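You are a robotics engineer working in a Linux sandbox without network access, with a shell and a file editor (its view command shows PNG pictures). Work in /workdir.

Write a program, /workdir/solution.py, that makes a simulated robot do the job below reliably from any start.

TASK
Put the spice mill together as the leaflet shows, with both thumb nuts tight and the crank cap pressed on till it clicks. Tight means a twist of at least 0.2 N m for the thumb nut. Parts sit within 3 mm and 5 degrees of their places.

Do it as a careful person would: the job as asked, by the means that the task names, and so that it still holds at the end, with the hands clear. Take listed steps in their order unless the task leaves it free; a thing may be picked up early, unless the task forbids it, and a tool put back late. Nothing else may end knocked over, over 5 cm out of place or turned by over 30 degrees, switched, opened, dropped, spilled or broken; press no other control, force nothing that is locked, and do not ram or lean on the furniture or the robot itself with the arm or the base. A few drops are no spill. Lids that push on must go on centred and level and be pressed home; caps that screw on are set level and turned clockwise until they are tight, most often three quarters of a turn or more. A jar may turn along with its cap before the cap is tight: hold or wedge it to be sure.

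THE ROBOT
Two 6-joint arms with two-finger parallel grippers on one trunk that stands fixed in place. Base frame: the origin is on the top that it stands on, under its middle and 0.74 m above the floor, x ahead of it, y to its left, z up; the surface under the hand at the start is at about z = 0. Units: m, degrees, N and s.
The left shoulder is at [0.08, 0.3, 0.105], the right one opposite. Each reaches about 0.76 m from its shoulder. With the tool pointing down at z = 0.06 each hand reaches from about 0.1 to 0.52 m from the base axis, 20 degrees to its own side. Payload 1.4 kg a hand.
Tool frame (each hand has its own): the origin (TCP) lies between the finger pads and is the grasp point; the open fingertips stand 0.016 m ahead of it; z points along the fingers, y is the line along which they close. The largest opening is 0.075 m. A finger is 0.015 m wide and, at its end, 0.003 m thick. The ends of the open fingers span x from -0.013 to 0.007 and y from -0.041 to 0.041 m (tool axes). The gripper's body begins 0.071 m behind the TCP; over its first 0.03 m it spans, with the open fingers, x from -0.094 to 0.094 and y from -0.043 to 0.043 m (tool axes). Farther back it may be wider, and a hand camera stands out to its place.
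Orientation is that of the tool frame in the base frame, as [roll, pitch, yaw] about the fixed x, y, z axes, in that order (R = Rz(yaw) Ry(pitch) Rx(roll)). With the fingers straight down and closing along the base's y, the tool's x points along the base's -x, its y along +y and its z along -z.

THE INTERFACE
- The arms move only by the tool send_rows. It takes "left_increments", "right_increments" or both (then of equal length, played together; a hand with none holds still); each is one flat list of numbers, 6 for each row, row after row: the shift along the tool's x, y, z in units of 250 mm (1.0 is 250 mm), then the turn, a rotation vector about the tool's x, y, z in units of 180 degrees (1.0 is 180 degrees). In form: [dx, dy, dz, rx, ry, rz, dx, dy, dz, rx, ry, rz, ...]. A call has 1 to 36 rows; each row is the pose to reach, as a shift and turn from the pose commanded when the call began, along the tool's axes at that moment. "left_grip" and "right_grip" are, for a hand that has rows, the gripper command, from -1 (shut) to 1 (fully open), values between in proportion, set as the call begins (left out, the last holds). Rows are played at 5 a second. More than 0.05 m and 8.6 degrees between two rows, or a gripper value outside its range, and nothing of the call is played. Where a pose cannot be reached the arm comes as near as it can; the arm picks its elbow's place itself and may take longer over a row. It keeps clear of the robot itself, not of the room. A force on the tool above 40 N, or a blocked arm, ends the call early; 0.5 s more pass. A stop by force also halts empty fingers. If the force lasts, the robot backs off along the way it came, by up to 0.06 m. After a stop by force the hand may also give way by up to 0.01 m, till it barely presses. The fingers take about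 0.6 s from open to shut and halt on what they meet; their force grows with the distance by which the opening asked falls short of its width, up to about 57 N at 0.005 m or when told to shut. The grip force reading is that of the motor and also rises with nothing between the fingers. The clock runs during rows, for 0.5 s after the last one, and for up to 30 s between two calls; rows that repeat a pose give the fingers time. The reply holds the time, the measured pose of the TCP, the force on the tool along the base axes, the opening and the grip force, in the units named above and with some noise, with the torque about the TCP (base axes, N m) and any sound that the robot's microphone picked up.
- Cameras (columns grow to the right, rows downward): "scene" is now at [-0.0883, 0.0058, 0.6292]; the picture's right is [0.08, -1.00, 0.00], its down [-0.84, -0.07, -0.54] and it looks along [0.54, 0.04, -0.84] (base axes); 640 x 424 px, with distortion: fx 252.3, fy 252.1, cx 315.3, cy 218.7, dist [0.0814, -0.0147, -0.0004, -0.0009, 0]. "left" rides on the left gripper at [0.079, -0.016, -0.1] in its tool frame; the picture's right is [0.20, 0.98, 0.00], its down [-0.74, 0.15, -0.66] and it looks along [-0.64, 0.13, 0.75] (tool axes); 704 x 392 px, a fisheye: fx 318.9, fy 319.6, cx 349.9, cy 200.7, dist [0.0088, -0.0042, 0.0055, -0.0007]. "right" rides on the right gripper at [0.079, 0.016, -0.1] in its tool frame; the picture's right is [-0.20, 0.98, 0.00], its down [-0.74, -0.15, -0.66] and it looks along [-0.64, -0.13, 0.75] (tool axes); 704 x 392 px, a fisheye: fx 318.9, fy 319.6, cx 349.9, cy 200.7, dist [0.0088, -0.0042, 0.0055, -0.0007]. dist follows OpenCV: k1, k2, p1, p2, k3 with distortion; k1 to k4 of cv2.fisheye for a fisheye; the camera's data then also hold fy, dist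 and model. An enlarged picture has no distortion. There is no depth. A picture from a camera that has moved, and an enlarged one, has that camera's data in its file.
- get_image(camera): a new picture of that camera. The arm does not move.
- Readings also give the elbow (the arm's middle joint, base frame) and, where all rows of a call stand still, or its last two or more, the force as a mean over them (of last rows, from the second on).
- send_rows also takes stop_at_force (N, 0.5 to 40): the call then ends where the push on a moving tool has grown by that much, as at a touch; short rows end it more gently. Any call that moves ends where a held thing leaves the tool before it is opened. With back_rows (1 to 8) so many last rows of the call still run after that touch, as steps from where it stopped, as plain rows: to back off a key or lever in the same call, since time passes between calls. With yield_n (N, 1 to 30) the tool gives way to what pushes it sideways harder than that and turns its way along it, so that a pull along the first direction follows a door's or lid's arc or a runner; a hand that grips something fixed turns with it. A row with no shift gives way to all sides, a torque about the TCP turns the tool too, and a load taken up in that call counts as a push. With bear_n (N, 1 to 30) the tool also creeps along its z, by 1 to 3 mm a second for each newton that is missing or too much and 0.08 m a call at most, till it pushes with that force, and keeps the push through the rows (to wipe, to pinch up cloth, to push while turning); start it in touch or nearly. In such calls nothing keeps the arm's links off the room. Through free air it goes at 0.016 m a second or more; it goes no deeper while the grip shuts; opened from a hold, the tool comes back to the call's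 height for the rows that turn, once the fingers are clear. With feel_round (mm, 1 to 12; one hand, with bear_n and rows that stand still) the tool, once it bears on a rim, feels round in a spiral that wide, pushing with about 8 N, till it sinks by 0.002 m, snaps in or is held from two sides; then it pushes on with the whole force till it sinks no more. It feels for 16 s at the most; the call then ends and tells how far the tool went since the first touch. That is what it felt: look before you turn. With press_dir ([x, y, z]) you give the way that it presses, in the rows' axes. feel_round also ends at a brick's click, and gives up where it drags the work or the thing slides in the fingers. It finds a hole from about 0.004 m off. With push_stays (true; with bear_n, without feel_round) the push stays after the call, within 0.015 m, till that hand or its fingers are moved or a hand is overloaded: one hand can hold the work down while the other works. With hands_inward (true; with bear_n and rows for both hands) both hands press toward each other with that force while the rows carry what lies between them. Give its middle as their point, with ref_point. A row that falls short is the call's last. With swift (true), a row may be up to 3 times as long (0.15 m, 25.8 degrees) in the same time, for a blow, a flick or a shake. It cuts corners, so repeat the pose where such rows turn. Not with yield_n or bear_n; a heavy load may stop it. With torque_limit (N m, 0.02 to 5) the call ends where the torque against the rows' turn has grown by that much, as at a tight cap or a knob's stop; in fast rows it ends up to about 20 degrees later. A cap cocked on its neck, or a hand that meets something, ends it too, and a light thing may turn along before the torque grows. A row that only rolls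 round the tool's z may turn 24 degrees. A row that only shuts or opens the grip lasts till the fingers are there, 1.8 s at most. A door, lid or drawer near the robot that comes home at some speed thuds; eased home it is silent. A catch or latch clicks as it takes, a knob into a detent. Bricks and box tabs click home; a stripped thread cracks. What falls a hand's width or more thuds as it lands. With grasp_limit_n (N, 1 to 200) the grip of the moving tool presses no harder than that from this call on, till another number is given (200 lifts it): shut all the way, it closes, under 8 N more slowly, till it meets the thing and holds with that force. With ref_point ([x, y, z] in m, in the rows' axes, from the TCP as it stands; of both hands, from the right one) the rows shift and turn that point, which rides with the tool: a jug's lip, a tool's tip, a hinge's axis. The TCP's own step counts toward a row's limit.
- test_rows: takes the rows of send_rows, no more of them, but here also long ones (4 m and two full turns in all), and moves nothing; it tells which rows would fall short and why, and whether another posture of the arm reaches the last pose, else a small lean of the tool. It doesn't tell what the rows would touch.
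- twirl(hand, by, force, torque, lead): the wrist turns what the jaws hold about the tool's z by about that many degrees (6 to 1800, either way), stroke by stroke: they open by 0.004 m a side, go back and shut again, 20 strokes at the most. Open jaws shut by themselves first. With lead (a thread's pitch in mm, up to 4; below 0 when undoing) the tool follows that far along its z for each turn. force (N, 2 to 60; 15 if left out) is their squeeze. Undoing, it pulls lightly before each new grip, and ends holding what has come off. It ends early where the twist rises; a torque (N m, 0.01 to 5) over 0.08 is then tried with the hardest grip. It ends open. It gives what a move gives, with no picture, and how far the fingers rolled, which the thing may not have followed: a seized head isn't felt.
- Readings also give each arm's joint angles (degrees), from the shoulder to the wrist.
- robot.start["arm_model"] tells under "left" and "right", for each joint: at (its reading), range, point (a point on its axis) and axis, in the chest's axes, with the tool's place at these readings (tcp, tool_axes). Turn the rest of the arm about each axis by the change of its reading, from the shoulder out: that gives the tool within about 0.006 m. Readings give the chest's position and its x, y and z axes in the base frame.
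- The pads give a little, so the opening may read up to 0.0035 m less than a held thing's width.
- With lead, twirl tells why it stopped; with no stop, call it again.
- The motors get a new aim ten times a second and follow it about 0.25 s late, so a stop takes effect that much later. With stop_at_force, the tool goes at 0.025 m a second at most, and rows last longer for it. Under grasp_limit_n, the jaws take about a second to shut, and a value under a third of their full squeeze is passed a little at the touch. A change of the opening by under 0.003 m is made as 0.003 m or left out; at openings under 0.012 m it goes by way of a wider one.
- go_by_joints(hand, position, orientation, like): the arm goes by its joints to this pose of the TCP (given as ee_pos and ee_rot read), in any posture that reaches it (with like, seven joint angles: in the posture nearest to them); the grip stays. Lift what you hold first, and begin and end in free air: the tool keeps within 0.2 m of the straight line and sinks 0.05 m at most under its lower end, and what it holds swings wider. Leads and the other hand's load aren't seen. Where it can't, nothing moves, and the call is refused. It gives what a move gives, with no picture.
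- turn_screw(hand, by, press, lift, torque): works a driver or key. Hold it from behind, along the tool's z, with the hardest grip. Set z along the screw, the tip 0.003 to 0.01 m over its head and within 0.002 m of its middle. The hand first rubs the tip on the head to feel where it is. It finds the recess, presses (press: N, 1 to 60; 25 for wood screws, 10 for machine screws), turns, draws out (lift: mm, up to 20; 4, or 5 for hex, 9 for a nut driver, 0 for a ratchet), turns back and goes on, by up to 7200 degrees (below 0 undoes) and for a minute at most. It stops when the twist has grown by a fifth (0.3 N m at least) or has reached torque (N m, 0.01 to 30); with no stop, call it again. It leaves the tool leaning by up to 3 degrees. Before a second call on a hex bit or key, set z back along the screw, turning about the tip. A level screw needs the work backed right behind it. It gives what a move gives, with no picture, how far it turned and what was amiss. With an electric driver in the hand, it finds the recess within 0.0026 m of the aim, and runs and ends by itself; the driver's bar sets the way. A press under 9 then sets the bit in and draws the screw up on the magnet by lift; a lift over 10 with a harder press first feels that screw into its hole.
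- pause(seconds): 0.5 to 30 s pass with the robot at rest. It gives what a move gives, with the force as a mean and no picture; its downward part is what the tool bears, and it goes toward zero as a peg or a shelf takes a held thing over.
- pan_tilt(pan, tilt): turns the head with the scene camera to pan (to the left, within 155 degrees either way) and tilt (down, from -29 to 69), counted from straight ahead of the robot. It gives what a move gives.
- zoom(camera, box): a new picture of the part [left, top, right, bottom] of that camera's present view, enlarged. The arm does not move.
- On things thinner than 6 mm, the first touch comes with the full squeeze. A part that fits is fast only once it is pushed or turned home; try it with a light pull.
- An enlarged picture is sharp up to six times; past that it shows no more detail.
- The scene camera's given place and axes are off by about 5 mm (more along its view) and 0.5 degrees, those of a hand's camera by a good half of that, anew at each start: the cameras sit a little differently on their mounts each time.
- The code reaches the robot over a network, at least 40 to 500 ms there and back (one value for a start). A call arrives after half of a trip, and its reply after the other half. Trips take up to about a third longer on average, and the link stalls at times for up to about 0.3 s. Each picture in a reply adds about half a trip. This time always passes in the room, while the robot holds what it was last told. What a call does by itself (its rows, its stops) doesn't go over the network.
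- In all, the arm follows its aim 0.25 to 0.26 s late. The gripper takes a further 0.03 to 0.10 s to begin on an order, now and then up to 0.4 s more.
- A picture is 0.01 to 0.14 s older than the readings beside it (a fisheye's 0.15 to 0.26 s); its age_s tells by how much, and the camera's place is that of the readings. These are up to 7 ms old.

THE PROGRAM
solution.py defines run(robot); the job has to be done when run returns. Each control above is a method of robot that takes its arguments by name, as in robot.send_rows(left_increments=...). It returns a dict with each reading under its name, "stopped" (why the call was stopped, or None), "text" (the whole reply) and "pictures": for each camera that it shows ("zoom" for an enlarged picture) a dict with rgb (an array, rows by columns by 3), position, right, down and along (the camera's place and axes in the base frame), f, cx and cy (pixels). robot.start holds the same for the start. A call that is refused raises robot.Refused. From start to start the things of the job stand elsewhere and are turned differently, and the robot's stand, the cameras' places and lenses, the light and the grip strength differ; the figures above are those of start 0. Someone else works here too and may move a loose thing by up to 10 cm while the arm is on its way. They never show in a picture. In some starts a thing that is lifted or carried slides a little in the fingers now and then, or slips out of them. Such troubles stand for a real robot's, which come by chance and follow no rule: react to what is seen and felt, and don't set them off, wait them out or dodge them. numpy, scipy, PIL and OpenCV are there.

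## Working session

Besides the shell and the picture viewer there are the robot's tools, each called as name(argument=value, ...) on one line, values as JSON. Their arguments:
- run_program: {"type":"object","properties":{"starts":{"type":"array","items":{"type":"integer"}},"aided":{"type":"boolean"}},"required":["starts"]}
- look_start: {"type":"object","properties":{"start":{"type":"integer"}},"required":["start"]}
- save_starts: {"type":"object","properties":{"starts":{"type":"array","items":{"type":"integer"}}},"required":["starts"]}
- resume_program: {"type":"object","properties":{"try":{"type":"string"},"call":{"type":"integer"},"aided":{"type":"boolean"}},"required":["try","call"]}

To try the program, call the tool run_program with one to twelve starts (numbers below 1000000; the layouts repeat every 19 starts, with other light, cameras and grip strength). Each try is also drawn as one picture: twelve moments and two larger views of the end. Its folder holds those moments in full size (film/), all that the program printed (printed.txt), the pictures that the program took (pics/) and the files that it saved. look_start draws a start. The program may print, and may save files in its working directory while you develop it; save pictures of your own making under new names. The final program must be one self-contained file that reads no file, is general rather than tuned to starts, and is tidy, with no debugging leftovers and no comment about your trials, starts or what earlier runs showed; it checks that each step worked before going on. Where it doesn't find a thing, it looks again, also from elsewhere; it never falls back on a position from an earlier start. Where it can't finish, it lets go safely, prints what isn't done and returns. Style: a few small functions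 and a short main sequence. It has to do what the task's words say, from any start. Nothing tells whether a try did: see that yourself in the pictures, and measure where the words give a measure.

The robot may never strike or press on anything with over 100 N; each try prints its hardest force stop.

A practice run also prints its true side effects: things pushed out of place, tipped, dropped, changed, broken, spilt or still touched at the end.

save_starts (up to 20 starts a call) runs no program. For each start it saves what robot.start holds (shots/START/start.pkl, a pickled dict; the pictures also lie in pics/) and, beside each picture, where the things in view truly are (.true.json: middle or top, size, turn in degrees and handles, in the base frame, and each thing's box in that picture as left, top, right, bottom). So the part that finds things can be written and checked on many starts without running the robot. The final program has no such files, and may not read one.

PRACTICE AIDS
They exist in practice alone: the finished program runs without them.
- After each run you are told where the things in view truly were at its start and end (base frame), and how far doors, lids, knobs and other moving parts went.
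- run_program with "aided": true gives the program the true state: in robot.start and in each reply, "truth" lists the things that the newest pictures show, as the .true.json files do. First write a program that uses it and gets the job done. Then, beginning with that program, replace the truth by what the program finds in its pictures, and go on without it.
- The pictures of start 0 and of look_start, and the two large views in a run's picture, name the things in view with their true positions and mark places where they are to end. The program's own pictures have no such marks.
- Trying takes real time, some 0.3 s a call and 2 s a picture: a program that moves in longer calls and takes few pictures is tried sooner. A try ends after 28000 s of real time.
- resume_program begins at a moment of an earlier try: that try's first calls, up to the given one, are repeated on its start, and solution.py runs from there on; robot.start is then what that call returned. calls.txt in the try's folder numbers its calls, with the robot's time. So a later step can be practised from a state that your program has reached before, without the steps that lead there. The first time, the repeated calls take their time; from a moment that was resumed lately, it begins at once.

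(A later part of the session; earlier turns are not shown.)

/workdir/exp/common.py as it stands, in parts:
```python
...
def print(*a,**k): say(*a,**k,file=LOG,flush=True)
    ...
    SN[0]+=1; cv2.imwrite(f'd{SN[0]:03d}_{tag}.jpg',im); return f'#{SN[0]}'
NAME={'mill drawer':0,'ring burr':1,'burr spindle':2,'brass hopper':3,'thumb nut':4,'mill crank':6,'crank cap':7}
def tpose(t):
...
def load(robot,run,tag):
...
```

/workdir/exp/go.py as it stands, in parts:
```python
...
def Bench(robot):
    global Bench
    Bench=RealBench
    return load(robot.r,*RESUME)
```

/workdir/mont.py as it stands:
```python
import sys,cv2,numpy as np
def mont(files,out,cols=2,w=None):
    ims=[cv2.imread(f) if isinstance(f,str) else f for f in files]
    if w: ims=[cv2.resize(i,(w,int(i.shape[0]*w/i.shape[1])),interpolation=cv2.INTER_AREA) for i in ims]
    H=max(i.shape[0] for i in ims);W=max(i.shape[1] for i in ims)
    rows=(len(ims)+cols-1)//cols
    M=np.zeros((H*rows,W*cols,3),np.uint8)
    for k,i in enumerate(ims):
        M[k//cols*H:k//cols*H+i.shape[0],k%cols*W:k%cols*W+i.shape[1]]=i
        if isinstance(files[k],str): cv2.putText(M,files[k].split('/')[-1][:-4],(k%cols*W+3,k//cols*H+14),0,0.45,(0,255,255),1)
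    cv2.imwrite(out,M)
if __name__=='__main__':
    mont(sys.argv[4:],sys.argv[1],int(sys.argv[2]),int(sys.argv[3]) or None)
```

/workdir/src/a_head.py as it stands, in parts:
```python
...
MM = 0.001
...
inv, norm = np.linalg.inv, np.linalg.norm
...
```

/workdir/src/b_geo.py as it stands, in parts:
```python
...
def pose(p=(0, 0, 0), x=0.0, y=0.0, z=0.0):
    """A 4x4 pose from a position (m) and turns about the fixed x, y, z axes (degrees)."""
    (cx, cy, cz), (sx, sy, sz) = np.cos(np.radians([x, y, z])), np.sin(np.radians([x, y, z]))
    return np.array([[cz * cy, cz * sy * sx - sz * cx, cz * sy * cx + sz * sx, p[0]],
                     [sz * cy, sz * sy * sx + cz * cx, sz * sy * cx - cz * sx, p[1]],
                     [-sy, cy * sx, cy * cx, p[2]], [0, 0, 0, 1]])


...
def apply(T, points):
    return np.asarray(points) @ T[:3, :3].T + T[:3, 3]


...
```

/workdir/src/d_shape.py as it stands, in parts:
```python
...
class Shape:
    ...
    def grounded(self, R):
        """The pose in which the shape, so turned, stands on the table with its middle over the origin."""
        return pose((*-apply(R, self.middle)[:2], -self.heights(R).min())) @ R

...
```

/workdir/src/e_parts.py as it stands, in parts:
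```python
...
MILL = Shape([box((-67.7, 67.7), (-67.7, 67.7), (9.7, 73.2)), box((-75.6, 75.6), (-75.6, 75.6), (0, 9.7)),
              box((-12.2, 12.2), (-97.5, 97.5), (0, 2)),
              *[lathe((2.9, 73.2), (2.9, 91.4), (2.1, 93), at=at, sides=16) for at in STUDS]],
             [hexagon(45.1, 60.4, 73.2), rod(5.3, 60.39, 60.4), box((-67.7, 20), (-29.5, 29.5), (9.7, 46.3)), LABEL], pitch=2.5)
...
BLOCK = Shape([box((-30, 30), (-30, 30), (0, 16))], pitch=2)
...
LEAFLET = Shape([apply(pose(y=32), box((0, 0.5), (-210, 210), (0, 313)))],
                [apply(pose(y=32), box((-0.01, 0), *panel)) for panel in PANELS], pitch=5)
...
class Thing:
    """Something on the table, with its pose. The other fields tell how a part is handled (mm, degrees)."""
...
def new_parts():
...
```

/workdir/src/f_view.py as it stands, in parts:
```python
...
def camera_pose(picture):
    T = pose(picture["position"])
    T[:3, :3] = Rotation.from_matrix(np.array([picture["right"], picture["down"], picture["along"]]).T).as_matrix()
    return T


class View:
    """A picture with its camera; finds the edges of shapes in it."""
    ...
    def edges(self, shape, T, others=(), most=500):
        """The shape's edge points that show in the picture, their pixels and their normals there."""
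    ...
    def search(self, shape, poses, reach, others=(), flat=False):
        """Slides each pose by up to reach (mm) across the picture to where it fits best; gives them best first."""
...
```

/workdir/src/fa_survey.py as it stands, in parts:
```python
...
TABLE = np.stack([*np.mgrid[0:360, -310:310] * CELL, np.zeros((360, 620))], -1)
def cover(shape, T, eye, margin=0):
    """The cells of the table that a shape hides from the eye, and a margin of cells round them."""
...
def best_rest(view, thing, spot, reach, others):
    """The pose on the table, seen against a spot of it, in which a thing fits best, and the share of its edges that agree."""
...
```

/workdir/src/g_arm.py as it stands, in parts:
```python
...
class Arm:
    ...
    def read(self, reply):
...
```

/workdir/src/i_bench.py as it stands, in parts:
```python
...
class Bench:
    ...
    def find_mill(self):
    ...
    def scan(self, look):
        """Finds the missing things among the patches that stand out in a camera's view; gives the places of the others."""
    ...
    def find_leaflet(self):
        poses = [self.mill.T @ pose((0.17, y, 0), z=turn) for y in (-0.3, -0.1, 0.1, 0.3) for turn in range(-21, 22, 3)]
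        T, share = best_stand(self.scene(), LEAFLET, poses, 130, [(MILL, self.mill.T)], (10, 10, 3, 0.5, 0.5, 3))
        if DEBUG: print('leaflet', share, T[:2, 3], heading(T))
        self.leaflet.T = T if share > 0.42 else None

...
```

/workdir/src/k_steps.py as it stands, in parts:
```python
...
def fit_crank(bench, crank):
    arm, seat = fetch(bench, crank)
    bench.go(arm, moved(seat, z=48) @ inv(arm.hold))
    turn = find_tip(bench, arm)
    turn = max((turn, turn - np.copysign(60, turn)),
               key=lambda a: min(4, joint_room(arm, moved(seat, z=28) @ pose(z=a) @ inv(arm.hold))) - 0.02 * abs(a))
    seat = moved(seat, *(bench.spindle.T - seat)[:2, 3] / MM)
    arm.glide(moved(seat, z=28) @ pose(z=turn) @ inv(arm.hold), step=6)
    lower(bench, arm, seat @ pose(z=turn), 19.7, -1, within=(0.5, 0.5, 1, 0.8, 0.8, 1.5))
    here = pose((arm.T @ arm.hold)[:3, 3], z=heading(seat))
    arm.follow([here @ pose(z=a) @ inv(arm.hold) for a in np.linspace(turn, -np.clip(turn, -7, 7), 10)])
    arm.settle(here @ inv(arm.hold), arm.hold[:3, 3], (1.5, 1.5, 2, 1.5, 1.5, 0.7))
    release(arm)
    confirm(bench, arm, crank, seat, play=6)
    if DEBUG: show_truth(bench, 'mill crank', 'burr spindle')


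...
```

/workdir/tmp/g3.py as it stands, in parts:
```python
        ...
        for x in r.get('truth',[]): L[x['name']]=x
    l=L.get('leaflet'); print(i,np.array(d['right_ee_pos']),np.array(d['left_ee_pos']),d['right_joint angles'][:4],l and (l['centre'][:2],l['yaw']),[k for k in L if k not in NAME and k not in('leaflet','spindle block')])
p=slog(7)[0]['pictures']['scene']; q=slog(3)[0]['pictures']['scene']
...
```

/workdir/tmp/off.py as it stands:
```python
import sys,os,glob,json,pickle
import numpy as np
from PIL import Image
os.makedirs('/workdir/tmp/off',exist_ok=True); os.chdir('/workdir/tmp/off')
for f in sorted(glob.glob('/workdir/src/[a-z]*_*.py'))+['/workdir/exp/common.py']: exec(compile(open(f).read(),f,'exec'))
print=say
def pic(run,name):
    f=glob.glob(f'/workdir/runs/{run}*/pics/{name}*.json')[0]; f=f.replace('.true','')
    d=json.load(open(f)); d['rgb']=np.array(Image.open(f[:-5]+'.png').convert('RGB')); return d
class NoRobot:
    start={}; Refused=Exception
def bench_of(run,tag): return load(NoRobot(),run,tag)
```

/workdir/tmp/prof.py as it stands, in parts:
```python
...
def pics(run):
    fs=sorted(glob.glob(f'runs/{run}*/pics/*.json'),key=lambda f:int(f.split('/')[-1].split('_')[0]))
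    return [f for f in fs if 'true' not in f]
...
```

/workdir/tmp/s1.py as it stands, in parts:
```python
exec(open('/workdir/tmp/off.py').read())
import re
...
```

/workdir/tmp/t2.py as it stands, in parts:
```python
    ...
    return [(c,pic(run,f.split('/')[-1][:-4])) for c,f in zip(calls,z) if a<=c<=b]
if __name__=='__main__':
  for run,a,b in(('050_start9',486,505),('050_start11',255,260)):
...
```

```bash
cd /workdir && grep -v "^  check" runs/059_start36/log.txt | cut -c1-130 | head -90
```

```text
mount left [-1.79 -4.43  1.36  0.    0.04 -0.08] 0.51
mount right [-0.33  0.87  1.42 -0.    0.04  0.15] 0.54
mill 0.7126937772022668 [0.32 0.18] 1.541241709217334
leaflet 0.531824910609706 [0.45 0.44] 8.228076208243657
  patch [ 0.19 -0.06] 1943 hopper #1
  patch [0.22 0.37] 1555 block #2
  spindle 0.14998133471669917
     spindle [ 1.   -0.    0.08] share 0.52 merit 1.43 heading -143
    spindle [ 1.    0.01 -0.07] share 0.66 shown 0.89 filled 0.82 of patch 0.29
  patch [0.37 0.36] 1278 spindle #3
  patch [0.16 0.5 ] 586 ring burr #4
  patch [0.36 0.36] 534 None #5
  patch [0.14 0.11] 278 crank #6
  patch [0.26 0.4 ] 218 None #7
  patch [0.53 0.2 ] 157 thumb nut #8
  patch [0.2  0.18] 148 thumb nut #9
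  patch [0.09 0.55] 93 None #10
  patch [0.19 0.31] 81 None #11
  sight 0.81 [-5.42 -0.48  0.34  1.51 -0.11  0.56] #12
  sight 0.83 [ 0.44 -0.24 -0.37 -0.05  0.37 -0.08] #13
  sight 0.89 [-3.17 -2.04  1.21  0.79 -0.24 -0.07] #14
  sight 0.82 [-0.   -0.12 -0.65 -0.02  0.09 -0.25] #15
  sight 0.89 [ 1.71  0.31 -2.94 -2.05  0.4   0.33] #16
  sight 0.89 [-0.3  -0.46 -0.27  0.3   0.02 -0.06] #17
  sight 0.78 [-1.52  5.02 -0.57  1.87  0.89  0.28] #18
  sight 0.81 [-0.18 -0.09 -0.49  0.01 -0.18 -0.2 ] #19
  sight 0.82 [  3.19 -14.69  -8.78  -6.22  -1.7    3.42] #20
  sight 0.71 [ 1.24  0.04 -1.54  0.08 -0.03 -0.14] #21
  sight 0.82 [-2.69 -1.71  1.18 -0.22  0.88 -0.42] #22
  sight 0.75 [ 0.74  0.74 -0.44 -0.13  0.07  0.23] #23
  sight 0.81 [ 0.45  0.16 -1.94  0.3  -0.08  0.43] #24
  sight 0.65 [ 0.87 -0.32 -0.28 -0.04  0.24 -0.01] #25
calib [ 1.09  0.04  0.07  0.64  1.16 -0.02 -0.38  0.71  0.34  2.65  0.95 -3.72  3.76 -0.91 -1.33] rms 1.01969779871308
   mill [320.68 177.34  -0.  ] -1 
   block [219.88 359.78  -0.  ] 41 [-153.12   -7.22   -0.      0.     -0.    138.95]
   leaflet [461.03 432.23  -1.24] 7 [-23.5  -21.74  -1.24   0.19  -0.09   0.9 ]
   drawer MISSING
   ring burr [166.03 487.36  -0.  ] 20 [  4.03 -10.64  -0.    -0.    -0.   -61.19]
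   spindle [368.98 356.43   5.37] 31 [ -4.02 -10.57  -2.63 -22.66  84.89  36.05]
   hopper [182.71 -55.21  -0.  ] 157 [-5.29  4.79 -0.    0.   -0.   -2.01]
   thumb nut [520.33 187.01  -0.  ] -1 [-11.67  -7.99  -0.     0.     0.   153.49]
   thumb nut [194.15 180.5   -0.  ] -1 [  -1.85   -2.5    -0.     -0.     -0.   -143.98]
   crank [124.54 127.68  -0.  ] -41 [-1.26 -0.14 -0.    0.   -0.   -0.68]
   crank cap MISSING
CHECKPOINT wake 50 t 81.9
  patch [0.37 0.35] 535 None #26
  patch [0.26 0.4 ] 230 None #27
  patch [0.19 0.32] 98 None #28
  patch [0.09 0.55] 91 None #29
  patch [0.36 0.36] 635 None #30
  patch [0.45 0.39] 53 None #31
  patch [0.36 0.37] 466 None #32
  patch [0.25 0.4 ] 309 None #33
  patch [0.4  0.34] 33 None #34
  patch [0.46 0.35] 18 None #35
  patch [0.23 0.42] 736 None #36
  patch [0.35 0.38] 305 None #37
  patch [0.4  0.51] 258 None #38
  patch [0.2  0.32] 190 None #39
  patch [0.38 0.41] 100 None #40
  patch [0.42 0.6 ] 87 None #41
  patch [0.4  0.36] 85 None #42
  patch [0.44 0.16] 69 crank cap #43
  patch [0.36 0.39] 248 None #44
  patch [0.39 0.34] 212 None #45
  patch [0.37 0.37] 809 None #46
  patch [0.27 0.41] 267 None #47
  patch [0.19 0.32] 55 None #48
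  patch [0.36 0.36] 592 None #49
  patch [0.27 0.37] 40 None #50
  patch [0.27 0.39] 39 None #51
  patch [0.61 0.29] 727 None #52
  patch [0.51 0.17] 50 None #53
  patch [0.36 0.36] 843 None #54
  patch [0.25 0.4 ] 252 None #55
  patch [0.28 0.34] 30 None #56
  patch [0.35 0.26] 21 None #57
  patch [0.36 0.09] 60 None #58
  patch [0.3  0.07] 42 None #59
  patch [ 0.17 -0.1 ] 34 None #60
  patch [ 0.19 -0.1 ] 18 None #61
relay 7.6 right thumb nut 26 16 [0.37 0.  ] -15
route margin -9.157119750976562
  spot thumb nut 0.85 [-2.74  0.01  0.81 -0.01  0.44 -1.77] #62
   far [ 0.02 -2.54  6.88  0.06 -0.32 -2.14]
  spot thumb nut 0.86 [-2.9   0.95 -0.92  0.07 -0.02 -0.04] #63
   near [-1.34 -1.28 -2.83 -0.2  -0.14 -0.23]
   at [ 1.68 -1.55 -1.6  -0.45 -0.27 -0.31] [0.1 0.  1.6]
  hold thumb nut 25.4 52.1N 0.92 [ 1.05  0.03 -1.52 -0.07 -0.43  0.12] [ 0.25  0.05 11.21] #64
route margin -11.591068267822266
```

```bash
cd /workdir && rm -f tmp/a.png; r=runs/059_start36; python3 mont.py tmp/a.png 3 520 $r/pics/015_scene.png $r/d002* $r/d003* runs/059_start28/film/11* runs/059_start28/d051* runs/059_start28/d047*; ls $r/pics | head -20 | tr '\n' ' '
```

```text
000_left.json 000_left.png 000_right.json 000_right.png 000_scene.json 000_scene.png 007_zoom.json 007_zoom.png 012_zoom.json 012_zoom.png 015_scene.json 015_scene.png 016_zoom.json 016_zoom.png 017_scene.json 017_scene.png 018_scene.json 018_scene.png 019_scene.json 019_scene.png 
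```

View /workdir/tmp/a.png

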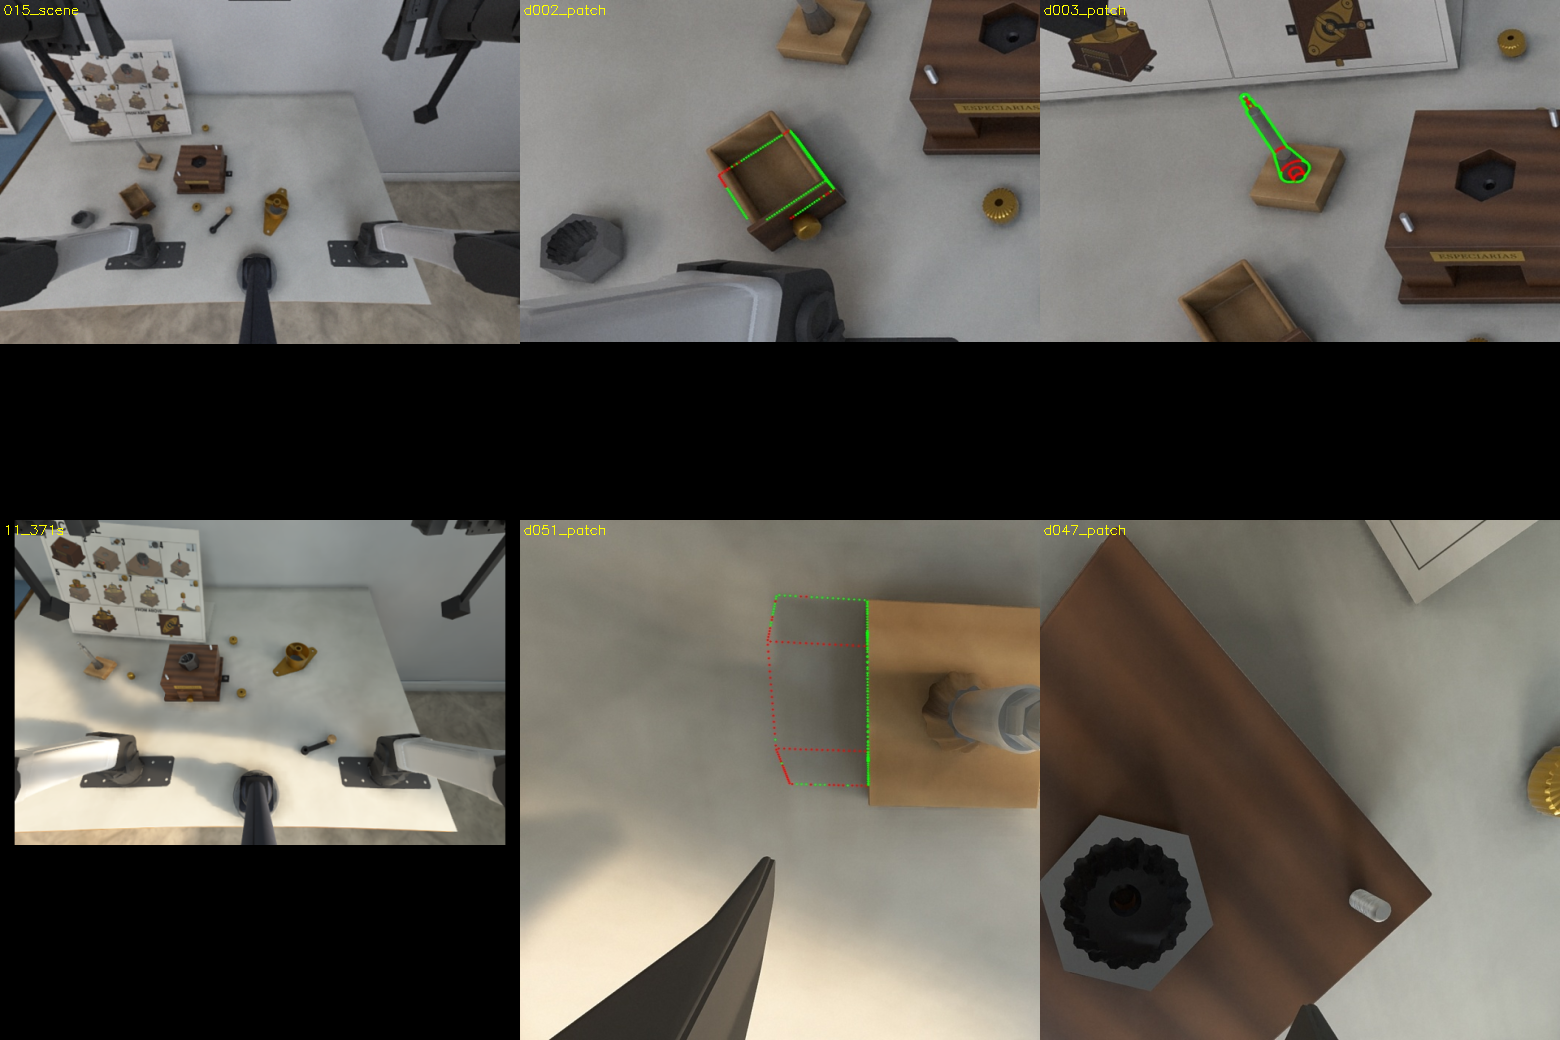

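```bash
cd /workdir && ls runs | wc -l; ls shots | tr '\n' ' '; ls shots/1/pics; python3 -c "
import json;d=json.load(open('/workdir/shots/1/pics/000_scene.true.json'));print(type(d), str(d)[:500])"; ls runs/059_start36 | grep -v "^d[0-9]" | tr '\n' ' '; grep -l "^leaflet" runs/*/log.txt | wc -l; grep -l "^leaflet" runs/*/log.txt | sed 's/.*start//; s/\/.*//' | sort -n | uniq | tr '\n' ' '
```

```text
139
0 1 10 11 12 13 14 15 16 17 18 2 3 4 5 6 7 8 9 000_left.json
000_left.png
000_left.true.json
000_right.json
000_right.png
000_right.true.json
000_scene.json
000_scene.png
000_scene.true.json
<class 'dict'> {'time_s': 0.0, 'things': [{'name': 'mill drawer', 'centre': [0.176, -0.065, 0.02], 'size': [0.065, 0.114, 0.039], 'yaw': -177.0, 'tilt': 0, 'foot_top_z': [0.0, 0.039], 'box': [256, 258, 316, 307]}, {'name': 'ring burr', 'centre': [0.395, 0.071, 0.013], 'size': [0.044, 0.051, 0.026], 'yaw': -12.0, 'tilt': 0, 'foot_top_z': [0.0, 0.026], 'box': [184, 206, 211, 229]}, {'name': 'burr spindle', 'centre': [0.254, 0.168, 0.063], 'size': [0.025, 0.025, 0.11], 'yaw': -123.0, 'tilt': 0, 'foot_top_z': [0.0
calls.txt ck_wake.pkl film film.png lag.txt log.txt pics printed.txt solution.py 70
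0 1 2 3 4 5 6 7 8 9 10 11 12 13 14 15 16 17 18 20 21 22 24 25 26 27 28 29 30 31 32 33 34 35 36 37 38 39 
```

```bash
cd /workdir && cat > tmp/a1.py <<'E'
# offline replay of the first survey; prints all candidates per patch
exec(open('/workdir/tmp/off.py').read())
import re
DEBUG=0
KEY={'drawer':'mill drawer','ring burr':'ring burr','spindle':'burr spindle','hopper':'brass hopper','crank':'mill crank','block':'spindle block','thumb nut':'thumb nut','crank cap':'crank cap'}
def truths(start):
    out=[]
    for f in glob.glob(f'/workdir/shots/{start%19}/pics/*.true.json'): out+=json.load(open(f))['things']
    return out
class Replay:
    def __init__(s,run):
        s.pics=[]
        for f in sorted(glob.glob(run+'/pics/*.json'),key=lambda f:int(f.split('/')[-1].split('_')[0]))[3:]:
            d=json.load(open(f))
            if d['position'][2]>.55 and d['position'][0]<0:
                d['file']=f; s.pics.append(d)
            elif s.pics: break
    def load(s,d):
        d=dict(d); d['rgb']=np.array(Image.open(d['file'][:-5]+'.png').convert('RGB')); return d
def make(run):
    r=Replay(run); b=Bench.__new__(Bench); b.arms=[]; b.parts=new_parts()
    b.drawer,b.ring,b.spindle,b.hopper,*b.nuts,b.crank,b.cap=b.parts
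    b.mill,b.block,b.leaflet=Thing("mill",MILL),Thing("block",BLOCK,4),Thing("leaflet",LEAFLET); b.scene_fix=np.eye(4); b.untouched=None
    wide=r.load([d for d in r.pics if 'scene' in d['file'].split('/')[-1]][-1]); zooms=[d for d in r.pics if 'zoom' in d['file']]
    class R:
        def pan_tilt(s,**k): pass
    b.robot=R(); b.misses=0
    def scene(at=None,radius=0):
        if at is None: b.overview=View(wide,camera_pose(wide)); return b.overview
        def off(d):
            c=apply(inv(camera_pose(d)),at); u=c[:2]/c[2]*d['f']+(d['cx'],d['cy']); w=Image.open(d['file'][:-5]+'.png').size
            half=min(w)/2/d['f']*c[2]
            return norm(u-np.array(w)/2)/min(w)*2+abs(np.log(half/max(radius,.1)))*.5
        d=min(zooms,key=off)
        if off(d)>.9: b.misses+=1; return b.overview
        return View(r.load(d),camera_pose(d))
    b.scene=scene; return b
def runs_list():
    seen={}
    for f in sorted(glob.glob('/workdir/runs/*/log.txt')):
        if re.search(r'^leaflet',open(f).read(),re.M): seen[int(f.split('start')[1].split('/')[0])]=os.path.dirname(f)
    return sorted(seen.items())
if __name__=='__main__':
  real=recognise
  def recognise(view,things,patch,known,cells,warm,dark):
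    spot=TABLE[patch].mean(0); t=min(TR,key=lambda t:norm(np.array(t['centre'])[:2]-spot[:2])); dist=norm(np.array(t['centre'])[:2]-spot[:2])
    tn=t['name'] if dist<.05 else '-'; tn='spindle block' if tn=='burr spindle' else tn; best=(None,None)
    for thing in {p.shape:p for p in (B.block,*B.parts[::-1]) if p is not B.spindle}.values():
        shape=thing.shape
        if not 0.3<cover(shape,pose(spot)@shape.grounded(np.eye(4)),view.eye).sum()/patch.sum()<7: continue
        T,share=best_rest(view,thing,spot,0.6*shape.radius/MM+10,known)
        covered=cover(shape,T,view.eye); shown=(covered&cells).sum(); ex=(covered&patch).sum()/patch.sum()
        filled=(covered&(warm if thing.warm else warm|dark)).sum()/max(shown,1); n=len(view.edges(shape,T,known,9999)[0])
        ok=KEY[thing.name]==tn and norm(apply(T,shape.middle)[:2]-np.array(t['centre'])[:2])<.025
        ROWS.append((START,len(PATCH),tn,thing.name,ok,share,n,shown,covered.sum(),ex,filled,view is B.overview))
        if ok: best=(next((p for p in (B.block,*B.parts) if p.shape is shape and p.T is None),None),T)
    PATCH.append(1); return best
  ROWS=[]; PATCH=[]
  for START,run in runs_list()[int(sys.argv[1])::2]:
    TR=truths(START); B=make(run); B.find_mill(); B.find_leaflet(); B.scan(B.scene)
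  pickle.dump(ROWS,open(f'/workdir/tmp/a1_{sys.argv[1]}.pkl','wb'))
E
time (OMP_NUM_THREADS=1 python3 tmp/a1.py 0 & OMP_NUM_THREADS=1 python3 tmp/a1.py 1; wait)
cat > tmp/a2.py <<'E'
import pickle,numpy as np,collections
R=pickle.load(open('/workdir/tmp/a1_0.pkl','rb'))+pickle.load(open('/workdir/tmp/a1_1.pkl','rb'))
R=[r for r in R if not r[11]]
for n in sorted({r[3] for r in R}):
    a=np.array([r[5:11] for r in R if r[3]==n and r[4]]); print(n,len(a),'share',np.percentile(a[:,0],[0,10,50]).round(2),'n',np.percentile(a[:,1],[0,50]),'expl',np.percentile(a[:,4],[0,10,50]).round(2),'filled',np.percentile(a[:,5],[0,10,50]).round(2))
P=collections.defaultdict(list)
for r in R: P[r[:2]].append(r)
gate=lambda r:r[5]>.55 and r[7]>min(400,(1.1-r[5])*r[8]) and r[9]>.35 and r[10]>.45
for k,rs in P.items():
    bad=[r for r in rs if not r[4] and gate(r)]; good=[r for r in rs if r[4]]
    if bad or (good and not gate(good[0])): print(k[0],rs[0][2],'|',' | '.join(f"{'*'*int(r[4])}{r[3]} {r[5]:.2f} n{r[6]} ex{r[9]:.2f} f{r[10]:.2f} sh{r[7]/r[8]:.1f}" for r in good+bad))
E
python3 tmp/a2.py
```

```text
block 38 share [0.62 0.8  0.87] n [204. 204.] expl [1. 1. 1.] filled [0.46 0.56 0.6 ]
crank 38 share [0.71 0.85 0.9 ] n [213.  486.5] expl [0.73 0.95 0.99] filled [0.63 0.67 0.76]
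crank cap 34 share [0.77 0.87 0.92] n [52. 99.] expl [0.9  0.99 1.  ] filled [0.58 0.6  0.66]
drawer 38 share [0.63 0.7  0.76] n [394. 506.] expl [0.87 0.95 1.  ] filled [0.75 0.77 0.81]
hopper 36 share [0.65 0.79 0.85] n [573. 690.] expl [0.97 0.98 0.99] filled [0.8  0.88 0.92]
ring burr 36 share [0.68 0.79 0.85] n [320. 365.] expl [0.83 0.98 1.  ] filled [0.57 0.66 0.78]
thumb nut 74 share [0.75 0.84 0.89] n [153. 228.] expl [0.65 0.91 1.  ] filled [0.63 0.68 0.77]
0 brass hopper | *hopper 0.85 n638 ex1.00 f0.93 sh1.0 | block 0.55 n204 ex0.50 f0.96 sh1.0
0 mill drawer | *drawer 0.80 n543 ex0.99 f0.82 sh1.0 | block 0.59 n205 ex0.61 f0.95 sh1.0
0 - | ring burr 0.89 n236 ex1.00 f0.72 sh0.5
0 thumb nut | *thumb nut 0.87 n241 ex0.88 f0.69 sh1.0 | crank cap 0.58 n102 ex0.55 f0.91 sh1.0
0 thumb nut | *thumb nut 0.93 n244 ex1.00 f0.66 sh1.0 | crank cap 0.60 n103 ex0.78 f0.89 sh1.0
2 thumb nut | *thumb nut 0.92 n226 ex0.78 f0.74 sh1.0 | crank cap 0.57 n98 ex0.58 f0.87 sh1.0
2 thumb nut | *thumb nut 0.83 n224 ex0.99 f0.81 sh1.0 | crank cap 0.56 n98 ex0.69 f0.97 sh1.0
4 brass hopper | *hopper 0.89 n620 ex0.99 f0.90 sh1.0 | block 0.59 n204 ex0.51 f0.91 sh1.0
4 mill drawer | *drawer 0.76 n505 ex1.00 f0.75 sh1.0 | block 0.70 n204 ex0.60 f0.87 sh1.0
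4 thumb nut | *thumb nut 0.88 n228 ex1.00 f0.78 sh1.0 | crank cap 0.66 n98 ex0.63 f0.83 sh1.0
4 thumb nut | *thumb nut 0.86 n201 ex1.00 f0.79 sh0.6 | crank cap 0.68 n84 ex0.73 f0.79 sh0.7
6 mill drawer | *drawer 0.79 n519 ex0.95 f0.83 sh1.0 | block 0.61 n204 ex0.57 f0.98 sh1.0
6 thumb nut | *thumb nut 0.92 n224 ex1.00 f0.72 sh1.0 | crank cap 0.59 n98 ex0.65 f0.80 sh1.0
8 mill drawer | *drawer 0.83 n509 ex1.00 f0.77 sh1.0 | block 0.75 n204 ex0.60 f0.88 sh1.0
8 thumb nut | *thumb nut 0.89 n227 ex0.92 f0.81 sh1.0 | crank cap 0.56 n97 ex0.73 f0.90 sh1.0
10 mill drawer | *drawer 0.76 n394 ex1.00 f0.86 sh0.8 | block 0.59 n141 ex0.55 f0.94 sh0.7
12 mill drawer | *drawer 0.80 n510 ex1.00 f0.80 sh1.0 | block 0.68 n204 ex0.60 f0.92 sh1.0
12 thumb nut | *thumb nut 0.89 n223 ex1.00 f0.75 sh1.0 | crank cap 0.57 n97 ex0.78 f0.95 sh1.0
12 thumb nut | *thumb nut 0.88 n241 ex0.99 f0.74 sh1.0 | crank cap 0.58 n102 ex0.71 f0.91 sh1.0
14 mill drawer | *drawer 0.81 n497 ex1.00 f0.82 sh0.9 | block 0.67 n169 ex0.58 f0.89 sh0.9
14 thumb nut | *thumb nut 0.89 n225 ex0.96 f0.76 sh1.0 | crank cap 0.55 n96 ex0.81 f0.95 sh1.0
14 thumb nut | *thumb nut 0.89 n216 ex1.00 f0.80 sh0.9 | crank cap 0.67 n96 ex0.68 f0.85 sh0.9
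14 crank cap | *crank cap 0.94 n100 ex1.00 f0.72 sh0.9 | thumb nut 0.63 n216 ex0.98 f0.53 sh0.7
16 mill drawer | *drawer 0.70 n486 ex1.00 f0.83 sh1.0 | block 0.61 n204 ex0.58 f0.95 sh1.0
16 - | hopper 0.92 n348 ex0.97 f0.96 sh0.4 | ring burr 0.57 n323 ex0.69 f0.93 sh0.8
16 thumb nut | *thumb nut 0.88 n228 ex1.00 f0.73 sh1.0 | crank cap 0.58 n100 ex0.79 f0.99 sh1.0
16 thumb nut | *thumb nut 0.89 n180 ex0.97 f0.85 sh0.5 | crank cap 0.66 n80 ex0.81 f0.84 sh0.6
18 mill drawer | *drawer 0.71 n511 ex1.00 f0.85 sh1.0 | block 0.63 n204 ex0.59 f0.95 sh1.0
18 thumb nut | *thumb nut 0.91 n228 ex0.90 f0.78 sh1.0 | crank cap 0.58 n100 ex0.69 f0.94 sh1.0
18 thumb nut | *thumb nut 0.86 n240 ex1.00 f0.68 sh1.0 | crank cap 0.59 n100 ex0.62 f0.78 sh1.0
21 mill drawer | *drawer 0.76 n512 ex0.87 f0.79 sh1.0 | block 0.60 n204 ex0.54 f0.95 sh1.0
21 thumb nut | *thumb nut 0.87 n224 ex1.00 f0.81 sh1.0 | crank cap 0.58 n98 ex0.69 f0.98 sh1.0
21 thumb nut | *thumb nut 0.87 n226 ex0.95 f0.71 sh1.0 | crank cap 0.58 n100 ex0.76 f0.92 sh1.0
24 mill drawer | *drawer 0.75 n496 ex1.00 f0.80 sh1.0 | block 0.62 n204 ex0.54 f0.89 sh1.0
24 thumb nut | *thumb nut 0.90 n223 ex1.00 f0.63 sh1.0 | crank cap 0.57 n97 ex0.84 f0.85 sh1.0
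26 mill drawer | *drawer 0.85 n464 ex0.88 f0.79 sh1.0 | block 0.69 n204 ex0.53 f0.89 sh1.0
26 thumb nut | *thumb nut 0.78 n240 ex0.88 f0.77 sh1.0 | crank cap 0.71 n102 ex0.49 f0.71 sh1.0
26 thumb nut | *thumb nut 0.89 n232 ex1.00 f0.75 sh1.0 | crank cap 0.56 n101 ex0.73 f0.95 sh1.0
28 brass hopper | *hopper 0.89 n692 ex0.99 f0.89 sh1.0 | block 0.56 n204 ex0.48 f0.89 sh1.0
28 thumb nut | *thumb nut 0.90 n236 ex1.00 f0.78 sh1.0 | crank cap 0.58 n102 ex0.71 f0.92 sh1.0
30 thumb nut | *thumb nut 0.86 n240 ex1.00 f0.80 sh1.0 | crank cap 0.57 n100 ex0.62 f0.89 sh1.0
32 mill drawer | *drawer 0.82 n489 ex1.00 f0.83 sh1.0 | block 0.55 n204 ex0.58 f0.90 sh1.0
32 thumb nut | *thumb nut 0.86 n235 ex0.98 f0.80 sh0.8 | crank cap 0.58 n99 ex0.69 f0.97 sh0.8
34 mill drawer | *drawer 0.76 n520 ex1.00 f0.83 sh1.0 | block 0.61 n204 ex0.57 f0.88 sh1.0
36 mill drawer | *drawer 0.64 n410 ex0.96 f0.81 sh0.8 | block 0.69 n175 ex0.66 f0.89 sh0.9
36 thumb nut | *thumb nut 0.82 n230 ex1.00 f0.63 sh1.0 | crank cap 0.59 n97 ex0.84 f0.86 sh1.0
36 thumb nut | *thumb nut 0.76 n240 ex1.00 f0.69 sh1.0 | crank cap 0.55 n103 ex0.75 f0.90 sh1.0
38 brass hopper | *hopper 0.88 n638 ex1.00 f0.95 sh1.0 | block 0.61 n204 ex0.50 f0.97 sh1.0
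38 mill drawer | *drawer 0.77 n543 ex1.00 f0.80 sh1.0 | block 0.55 n170 ex0.62 f0.91 sh1.0
38 - | ring burr 0.84 n209 ex1.00 f0.79 sh0.4
38 thumb nut | *thumb nut 0.91 n242 ex1.00 f0.80 sh1.0 | crank cap 0.59 n104 ex0.65 f0.87 sh1.0
38 thumb nut | *thumb nut 0.86 n241 ex1.00 f0.76 sh1.0 | crank cap 0.56 n102 ex0.61 f0.81 sh1.0
1 mill drawer | *drawer 0.70 n524 ex0.98 f0.79 sh1.0 | block 0.72 n204 ex0.62 f0.93 sh1.0
3 mill drawer | *drawer 0.68 n507 ex1.00 f0.77 sh1.0 | block 0.57 n204 ex0.61 f0.91 sh1.0
3 thumb nut | *thumb nut 0.87 n228 ex0.98 f0.74 sh1.0 | crank cap 0.57 n98 ex0.77 f0.93 sh1.0
3 thumb nut | *thumb nut 0.86 n242 ex1.00 f0.77 sh1.0 | crank cap 0.55 n108 ex0.66 f0.87 sh1.0
5 mill drawer | *drawer 0.76 n496 ex0.98 f0.85 sh1.0 | block 0.59 n204 ex0.51 f0.89 sh1.0
5 thumb nut | *thumb nut 0.83 n240 ex0.99 f0.76 sh1.0 | crank cap 0.58 n100 ex0.63 f0.87 sh1.0
7 brass hopper | *hopper 0.85 n694 ex0.98 f0.94 sh1.0 | block 0.56 n204 ex0.44 f0.92 sh1.0
7 mill drawer | *drawer 0.89 n464 ex0.89 f0.82 sh1.0 | block 0.64 n204 ex0.54 f0.90 sh1.0
7 thumb nut | *thumb nut 0.90 n232 ex1.00 f0.77 sh1.0 | crank cap 0.59 n101 ex0.69 f0.92 sh1.0
7 thumb nut | *thumb nut 0.81 n241 ex1.00 f0.81 sh1.0 | crank cap 0.55 n102 ex0.61 f0.89 sh1.0
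9 brass hopper | *hopper 0.83 n693 ex0.98 f0.89 sh1.0 | block 0.56 n204 ex0.47 f0.88 sh1.0
9 mill drawer | *drawer 0.87 n493 ex1.00 f0.84 sh1.0 | block 0.61 n204 ex0.56 f0.88 sh1.0
9 thumb nut | *thumb nut 0.91 n223 ex1.00 f0.67 sh1.0 | crank cap 0.57 n97 ex0.71 f0.77 sh1.0
9 thumb nut | *thumb nut 0.91 n236 ex1.00 f0.71 sh1.0 | crank cap 0.61 n104 ex0.75 f0.88 sh1.0
11 thumb nut | *thumb nut 0.87 n242 ex0.95 f0.74 sh1.0 | crank cap 0.58 n104 ex0.63 f0.96 sh1.0
11 thumb nut | *thumb nut 0.91 n240 ex1.00 f0.74 sh1.0 | crank cap 0.59 n100 ex0.74 f0.91 sh1.0
13 mill drawer | *drawer 0.82 n488 ex1.00 f0.83 sh1.0 | block 0.55 n204 ex0.60 f0.92 sh1.0
13 thumb nut | *thumb nut 0.89 n226 ex1.00 f0.68 sh1.0 | crank cap 0.58 n101 ex0.81 f0.88 sh1.0
13 thumb nut | *thumb nut 0.86 n240 ex1.00 f0.73 sh0.9 | crank cap 0.57 n100 ex0.78 f0.90 sh1.0
15 mill drawer | *drawer 0.82 n519 ex1.00 f0.83 sh1.0 | block 0.68 n204 ex0.62 f0.97 sh1.0
15 thumb nut | *thumb nut 0.92 n228 ex1.00 f0.76 sh1.0 | crank cap 0.60 n100 ex0.67 f0.83 sh1.0
15 thumb nut | crank cap 0.75 n68 ex0.52 f0.49 sh0.4
17 brass hopper | *hopper 0.92 n666 ex0.99 f0.85 sh1.0 | block 0.57 n176 ex0.53 f0.81 sh1.0
17 mill drawer | *drawer 0.82 n432 ex1.00 f0.86 sh0.9 | block 0.71 n194 ex0.65 f0.91 sh1.0
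17 thumb nut | *thumb nut 0.90 n228 ex1.00 f0.77 sh1.0 | crank cap 0.62 n96 ex0.68 f0.87 sh1.0
17 thumb nut | *thumb nut 0.90 n242 ex1.00 f0.77 sh1.0 | crank cap 0.63 n103 ex0.64 f0.84 sh1.0
20 mill drawer | *drawer 0.80 n524 ex0.97 f0.76 sh1.0 | block 0.69 n204 ex0.58 f0.84 sh1.0
20 thumb nut | *thumb nut 0.94 n224 ex0.98 f0.84 sh1.0 | crank cap 0.61 n97 ex0.67 f0.93 sh1.0
20 thumb nut | *thumb nut 0.92 n228 ex1.00 f0.85 sh1.0 | crank cap 0.56 n100 ex0.54 f0.72 sh1.0
22 mill drawer | *drawer 0.79 n507 ex1.00 f0.80 sh1.0 | block 0.55 n204 ex0.60 f0.91 sh1.0
22 thumb nut | *thumb nut 0.92 n231 ex0.99 f0.77 sh1.0 | crank cap 0.59 n98 ex0.64 f0.78 sh1.0
22 thumb nut | *thumb nut 0.90 n242 ex1.00 f0.82 sh1.0 | crank cap 0.62 n106 ex0.65 f0.86 sh1.0
25 mill drawer | *drawer 0.75 n520 ex0.95 f0.80 sh1.0 | block 0.63 n204 ex0.57 f0.94 sh1.0
25 thumb nut | *thumb nut 0.88 n226 ex1.00 f0.73 sh1.0 | crank cap 0.60 n99 ex0.72 f0.89 sh1.0
25 thumb nut | *thumb nut 0.91 n224 ex1.00 f0.68 sh1.0 | crank cap 0.61 n97 ex0.70 f0.75 sh1.0
27 mill drawer | *drawer 0.85 n510 ex1.00 f0.79 sh1.0 | block 0.73 n204 ex0.59 f0.87 sh1.0
27 thumb nut | *thumb nut 0.91 n228 ex0.92 f0.81 sh1.0 | crank cap 0.61 n96 ex0.70 f0.96 sh1.0
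27 thumb nut | *thumb nut 0.92 n228 ex1.00 f0.77 sh1.0 | crank cap 0.58 n99 ex0.71 f0.93 sh1.0
29 mill drawer | *drawer 0.63 n409 ex0.99 f0.83 sh0.8 | block 0.63 n141 ex0.54 f0.95 sh0.7
29 mill crank | *crank 0.86 n375 ex1.00 f0.64 sh0.7 | crank cap 0.60 n97 ex0.40 f0.49 sh1.0
29 thumb nut | *thumb nut 0.86 n228 ex1.00 f0.77 sh1.0 | crank cap 0.59 n98 ex0.58 f0.72 sh1.0
29 thumb nut | *thumb nut 0.75 n241 ex0.99 f0.73 sh1.0 | crank cap 0.62 n102 ex0.59 f0.80 sh1.0
31 mill drawer | *drawer 0.72 n508 ex1.00 f0.78 sh1.0 | block 0.72 n204 ex0.61 f0.89 sh1.0
31 thumb nut | *thumb nut 0.90 n224 ex1.00 f0.77 sh1.0 | crank cap 0.56 n97 ex0.66 f0.82 sh1.0
33 mill drawer | *drawer 0.71 n499 ex0.95 f0.77 sh0.9 | block 0.59 n172 ex0.58 f0.83 sh0.9
33 thumb nut | *thumb nut 0.88 n214 ex1.00 f0.76 sh0.8 | crank cap 0.59 n97 ex0.83 f0.91 sh0.9
33 crank cap | *crank cap 0.89 n100 ex0.97 f0.70 sh0.9 | thumb nut 0.58 n215 ex0.99 f0.51 sh0.7
35 mill drawer | *drawer 0.76 n487 ex1.00 f0.83 sh1.0 | block 0.61 n204 ex0.57 f0.94 sh1.0
35 - | hopper 0.93 n347 ex0.96 f0.95 sh0.4
35 thumb nut | *thumb nut 0.90 n228 ex0.85 f0.79 sh1.0 | crank cap 0.57 n100 ex0.63 f0.91 sh1.0
37 mill drawer | *drawer 0.77 n508 ex0.99 f0.80 sh1.0 | block 0.65 n204 ex0.61 f0.95 sh1.0
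39 mill drawer | *drawer 0.78 n523 ex0.97 f0.80 sh1.0 | block 0.68 n204 ex0.58 f0.91 sh1.0
real	5m43.689s
user	11m14.574s
sys	0m1.130s
```

```bash
cd /workdir && for f in runs/*/log.txt; do grep -m1 "^  spindle 0" $f; done | awk '{printf "%.2f\n",$2}' | sort -n | head -12 | tr '\n' ' '; python3 - <<'E'
import pickle,numpy as np
R=pickle.load(open('/workdir/tmp/a1_0.pkl','rb'))+pickle.load(open('/workdir/tmp/a1_1.pkl','rb'))
R=[r for r in R if not r[11]]
print(sorted((round(r[5]+r[9],2),r[3]) for r in R if r[4])[:6])
print(sorted((round(r[5]+r[9],2),r[3],r[2]) for r in R if not r[4] and r[5]>.55 and r[2]!='-' and r[10]>.45 and r[7]>min(400,(1.1-r[5])*r[8]))[-8:])
E
grep -h "^mount" runs/*/log.txt | awk '{print $NF}' | sort -n | head -5 | tr '\n' ' '; grep -h "^mill " runs/*/log.txt | awk '{printf "%.2f\n", $2}' | sort -n | head -5 | tr '\n' ' ';  grep -h "^leaflet " runs/*/log.txt | awk '{printf "%.2f\n", $2}' | sort -n | head -8 | tr '\n' ' '
```

```text
0.15 0.68 0.71 0.72 0.73 0.73 0.73 0.73 0.73 0.73 0.74 0.74 [(np.float64(1.58), 'thumb nut'), (np.float64(1.6), 'drawer'), (np.float64(1.61), 'crank'), (np.float64(1.62), 'block'), (np.float64(1.63), 'drawer'), (np.float64(1.63), 'drawer')]
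[(np.float64(1.38), 'crank cap', 'thumb nut'), (np.float64(1.41), 'crank cap', 'thumb nut'), (np.float64(1.41), 'crank cap', 'thumb nut'), (np.float64(1.42), 'crank cap', 'thumb nut'), (np.float64(1.43), 'crank cap', 'thumb nut'), (np.float64(1.47), 'crank cap', 'thumb nut'), (np.float64(1.57), 'thumb nut', 'crank cap'), (np.float64(1.6), 'thumb nut', 'crank cap')]
0.35 0.36 0.36 0.36 0.36 0.00 0.00 0.71 0.76 0.76 0.51 0.53 0.54 0.60 0.61 0.62 0.63 0.64 
```

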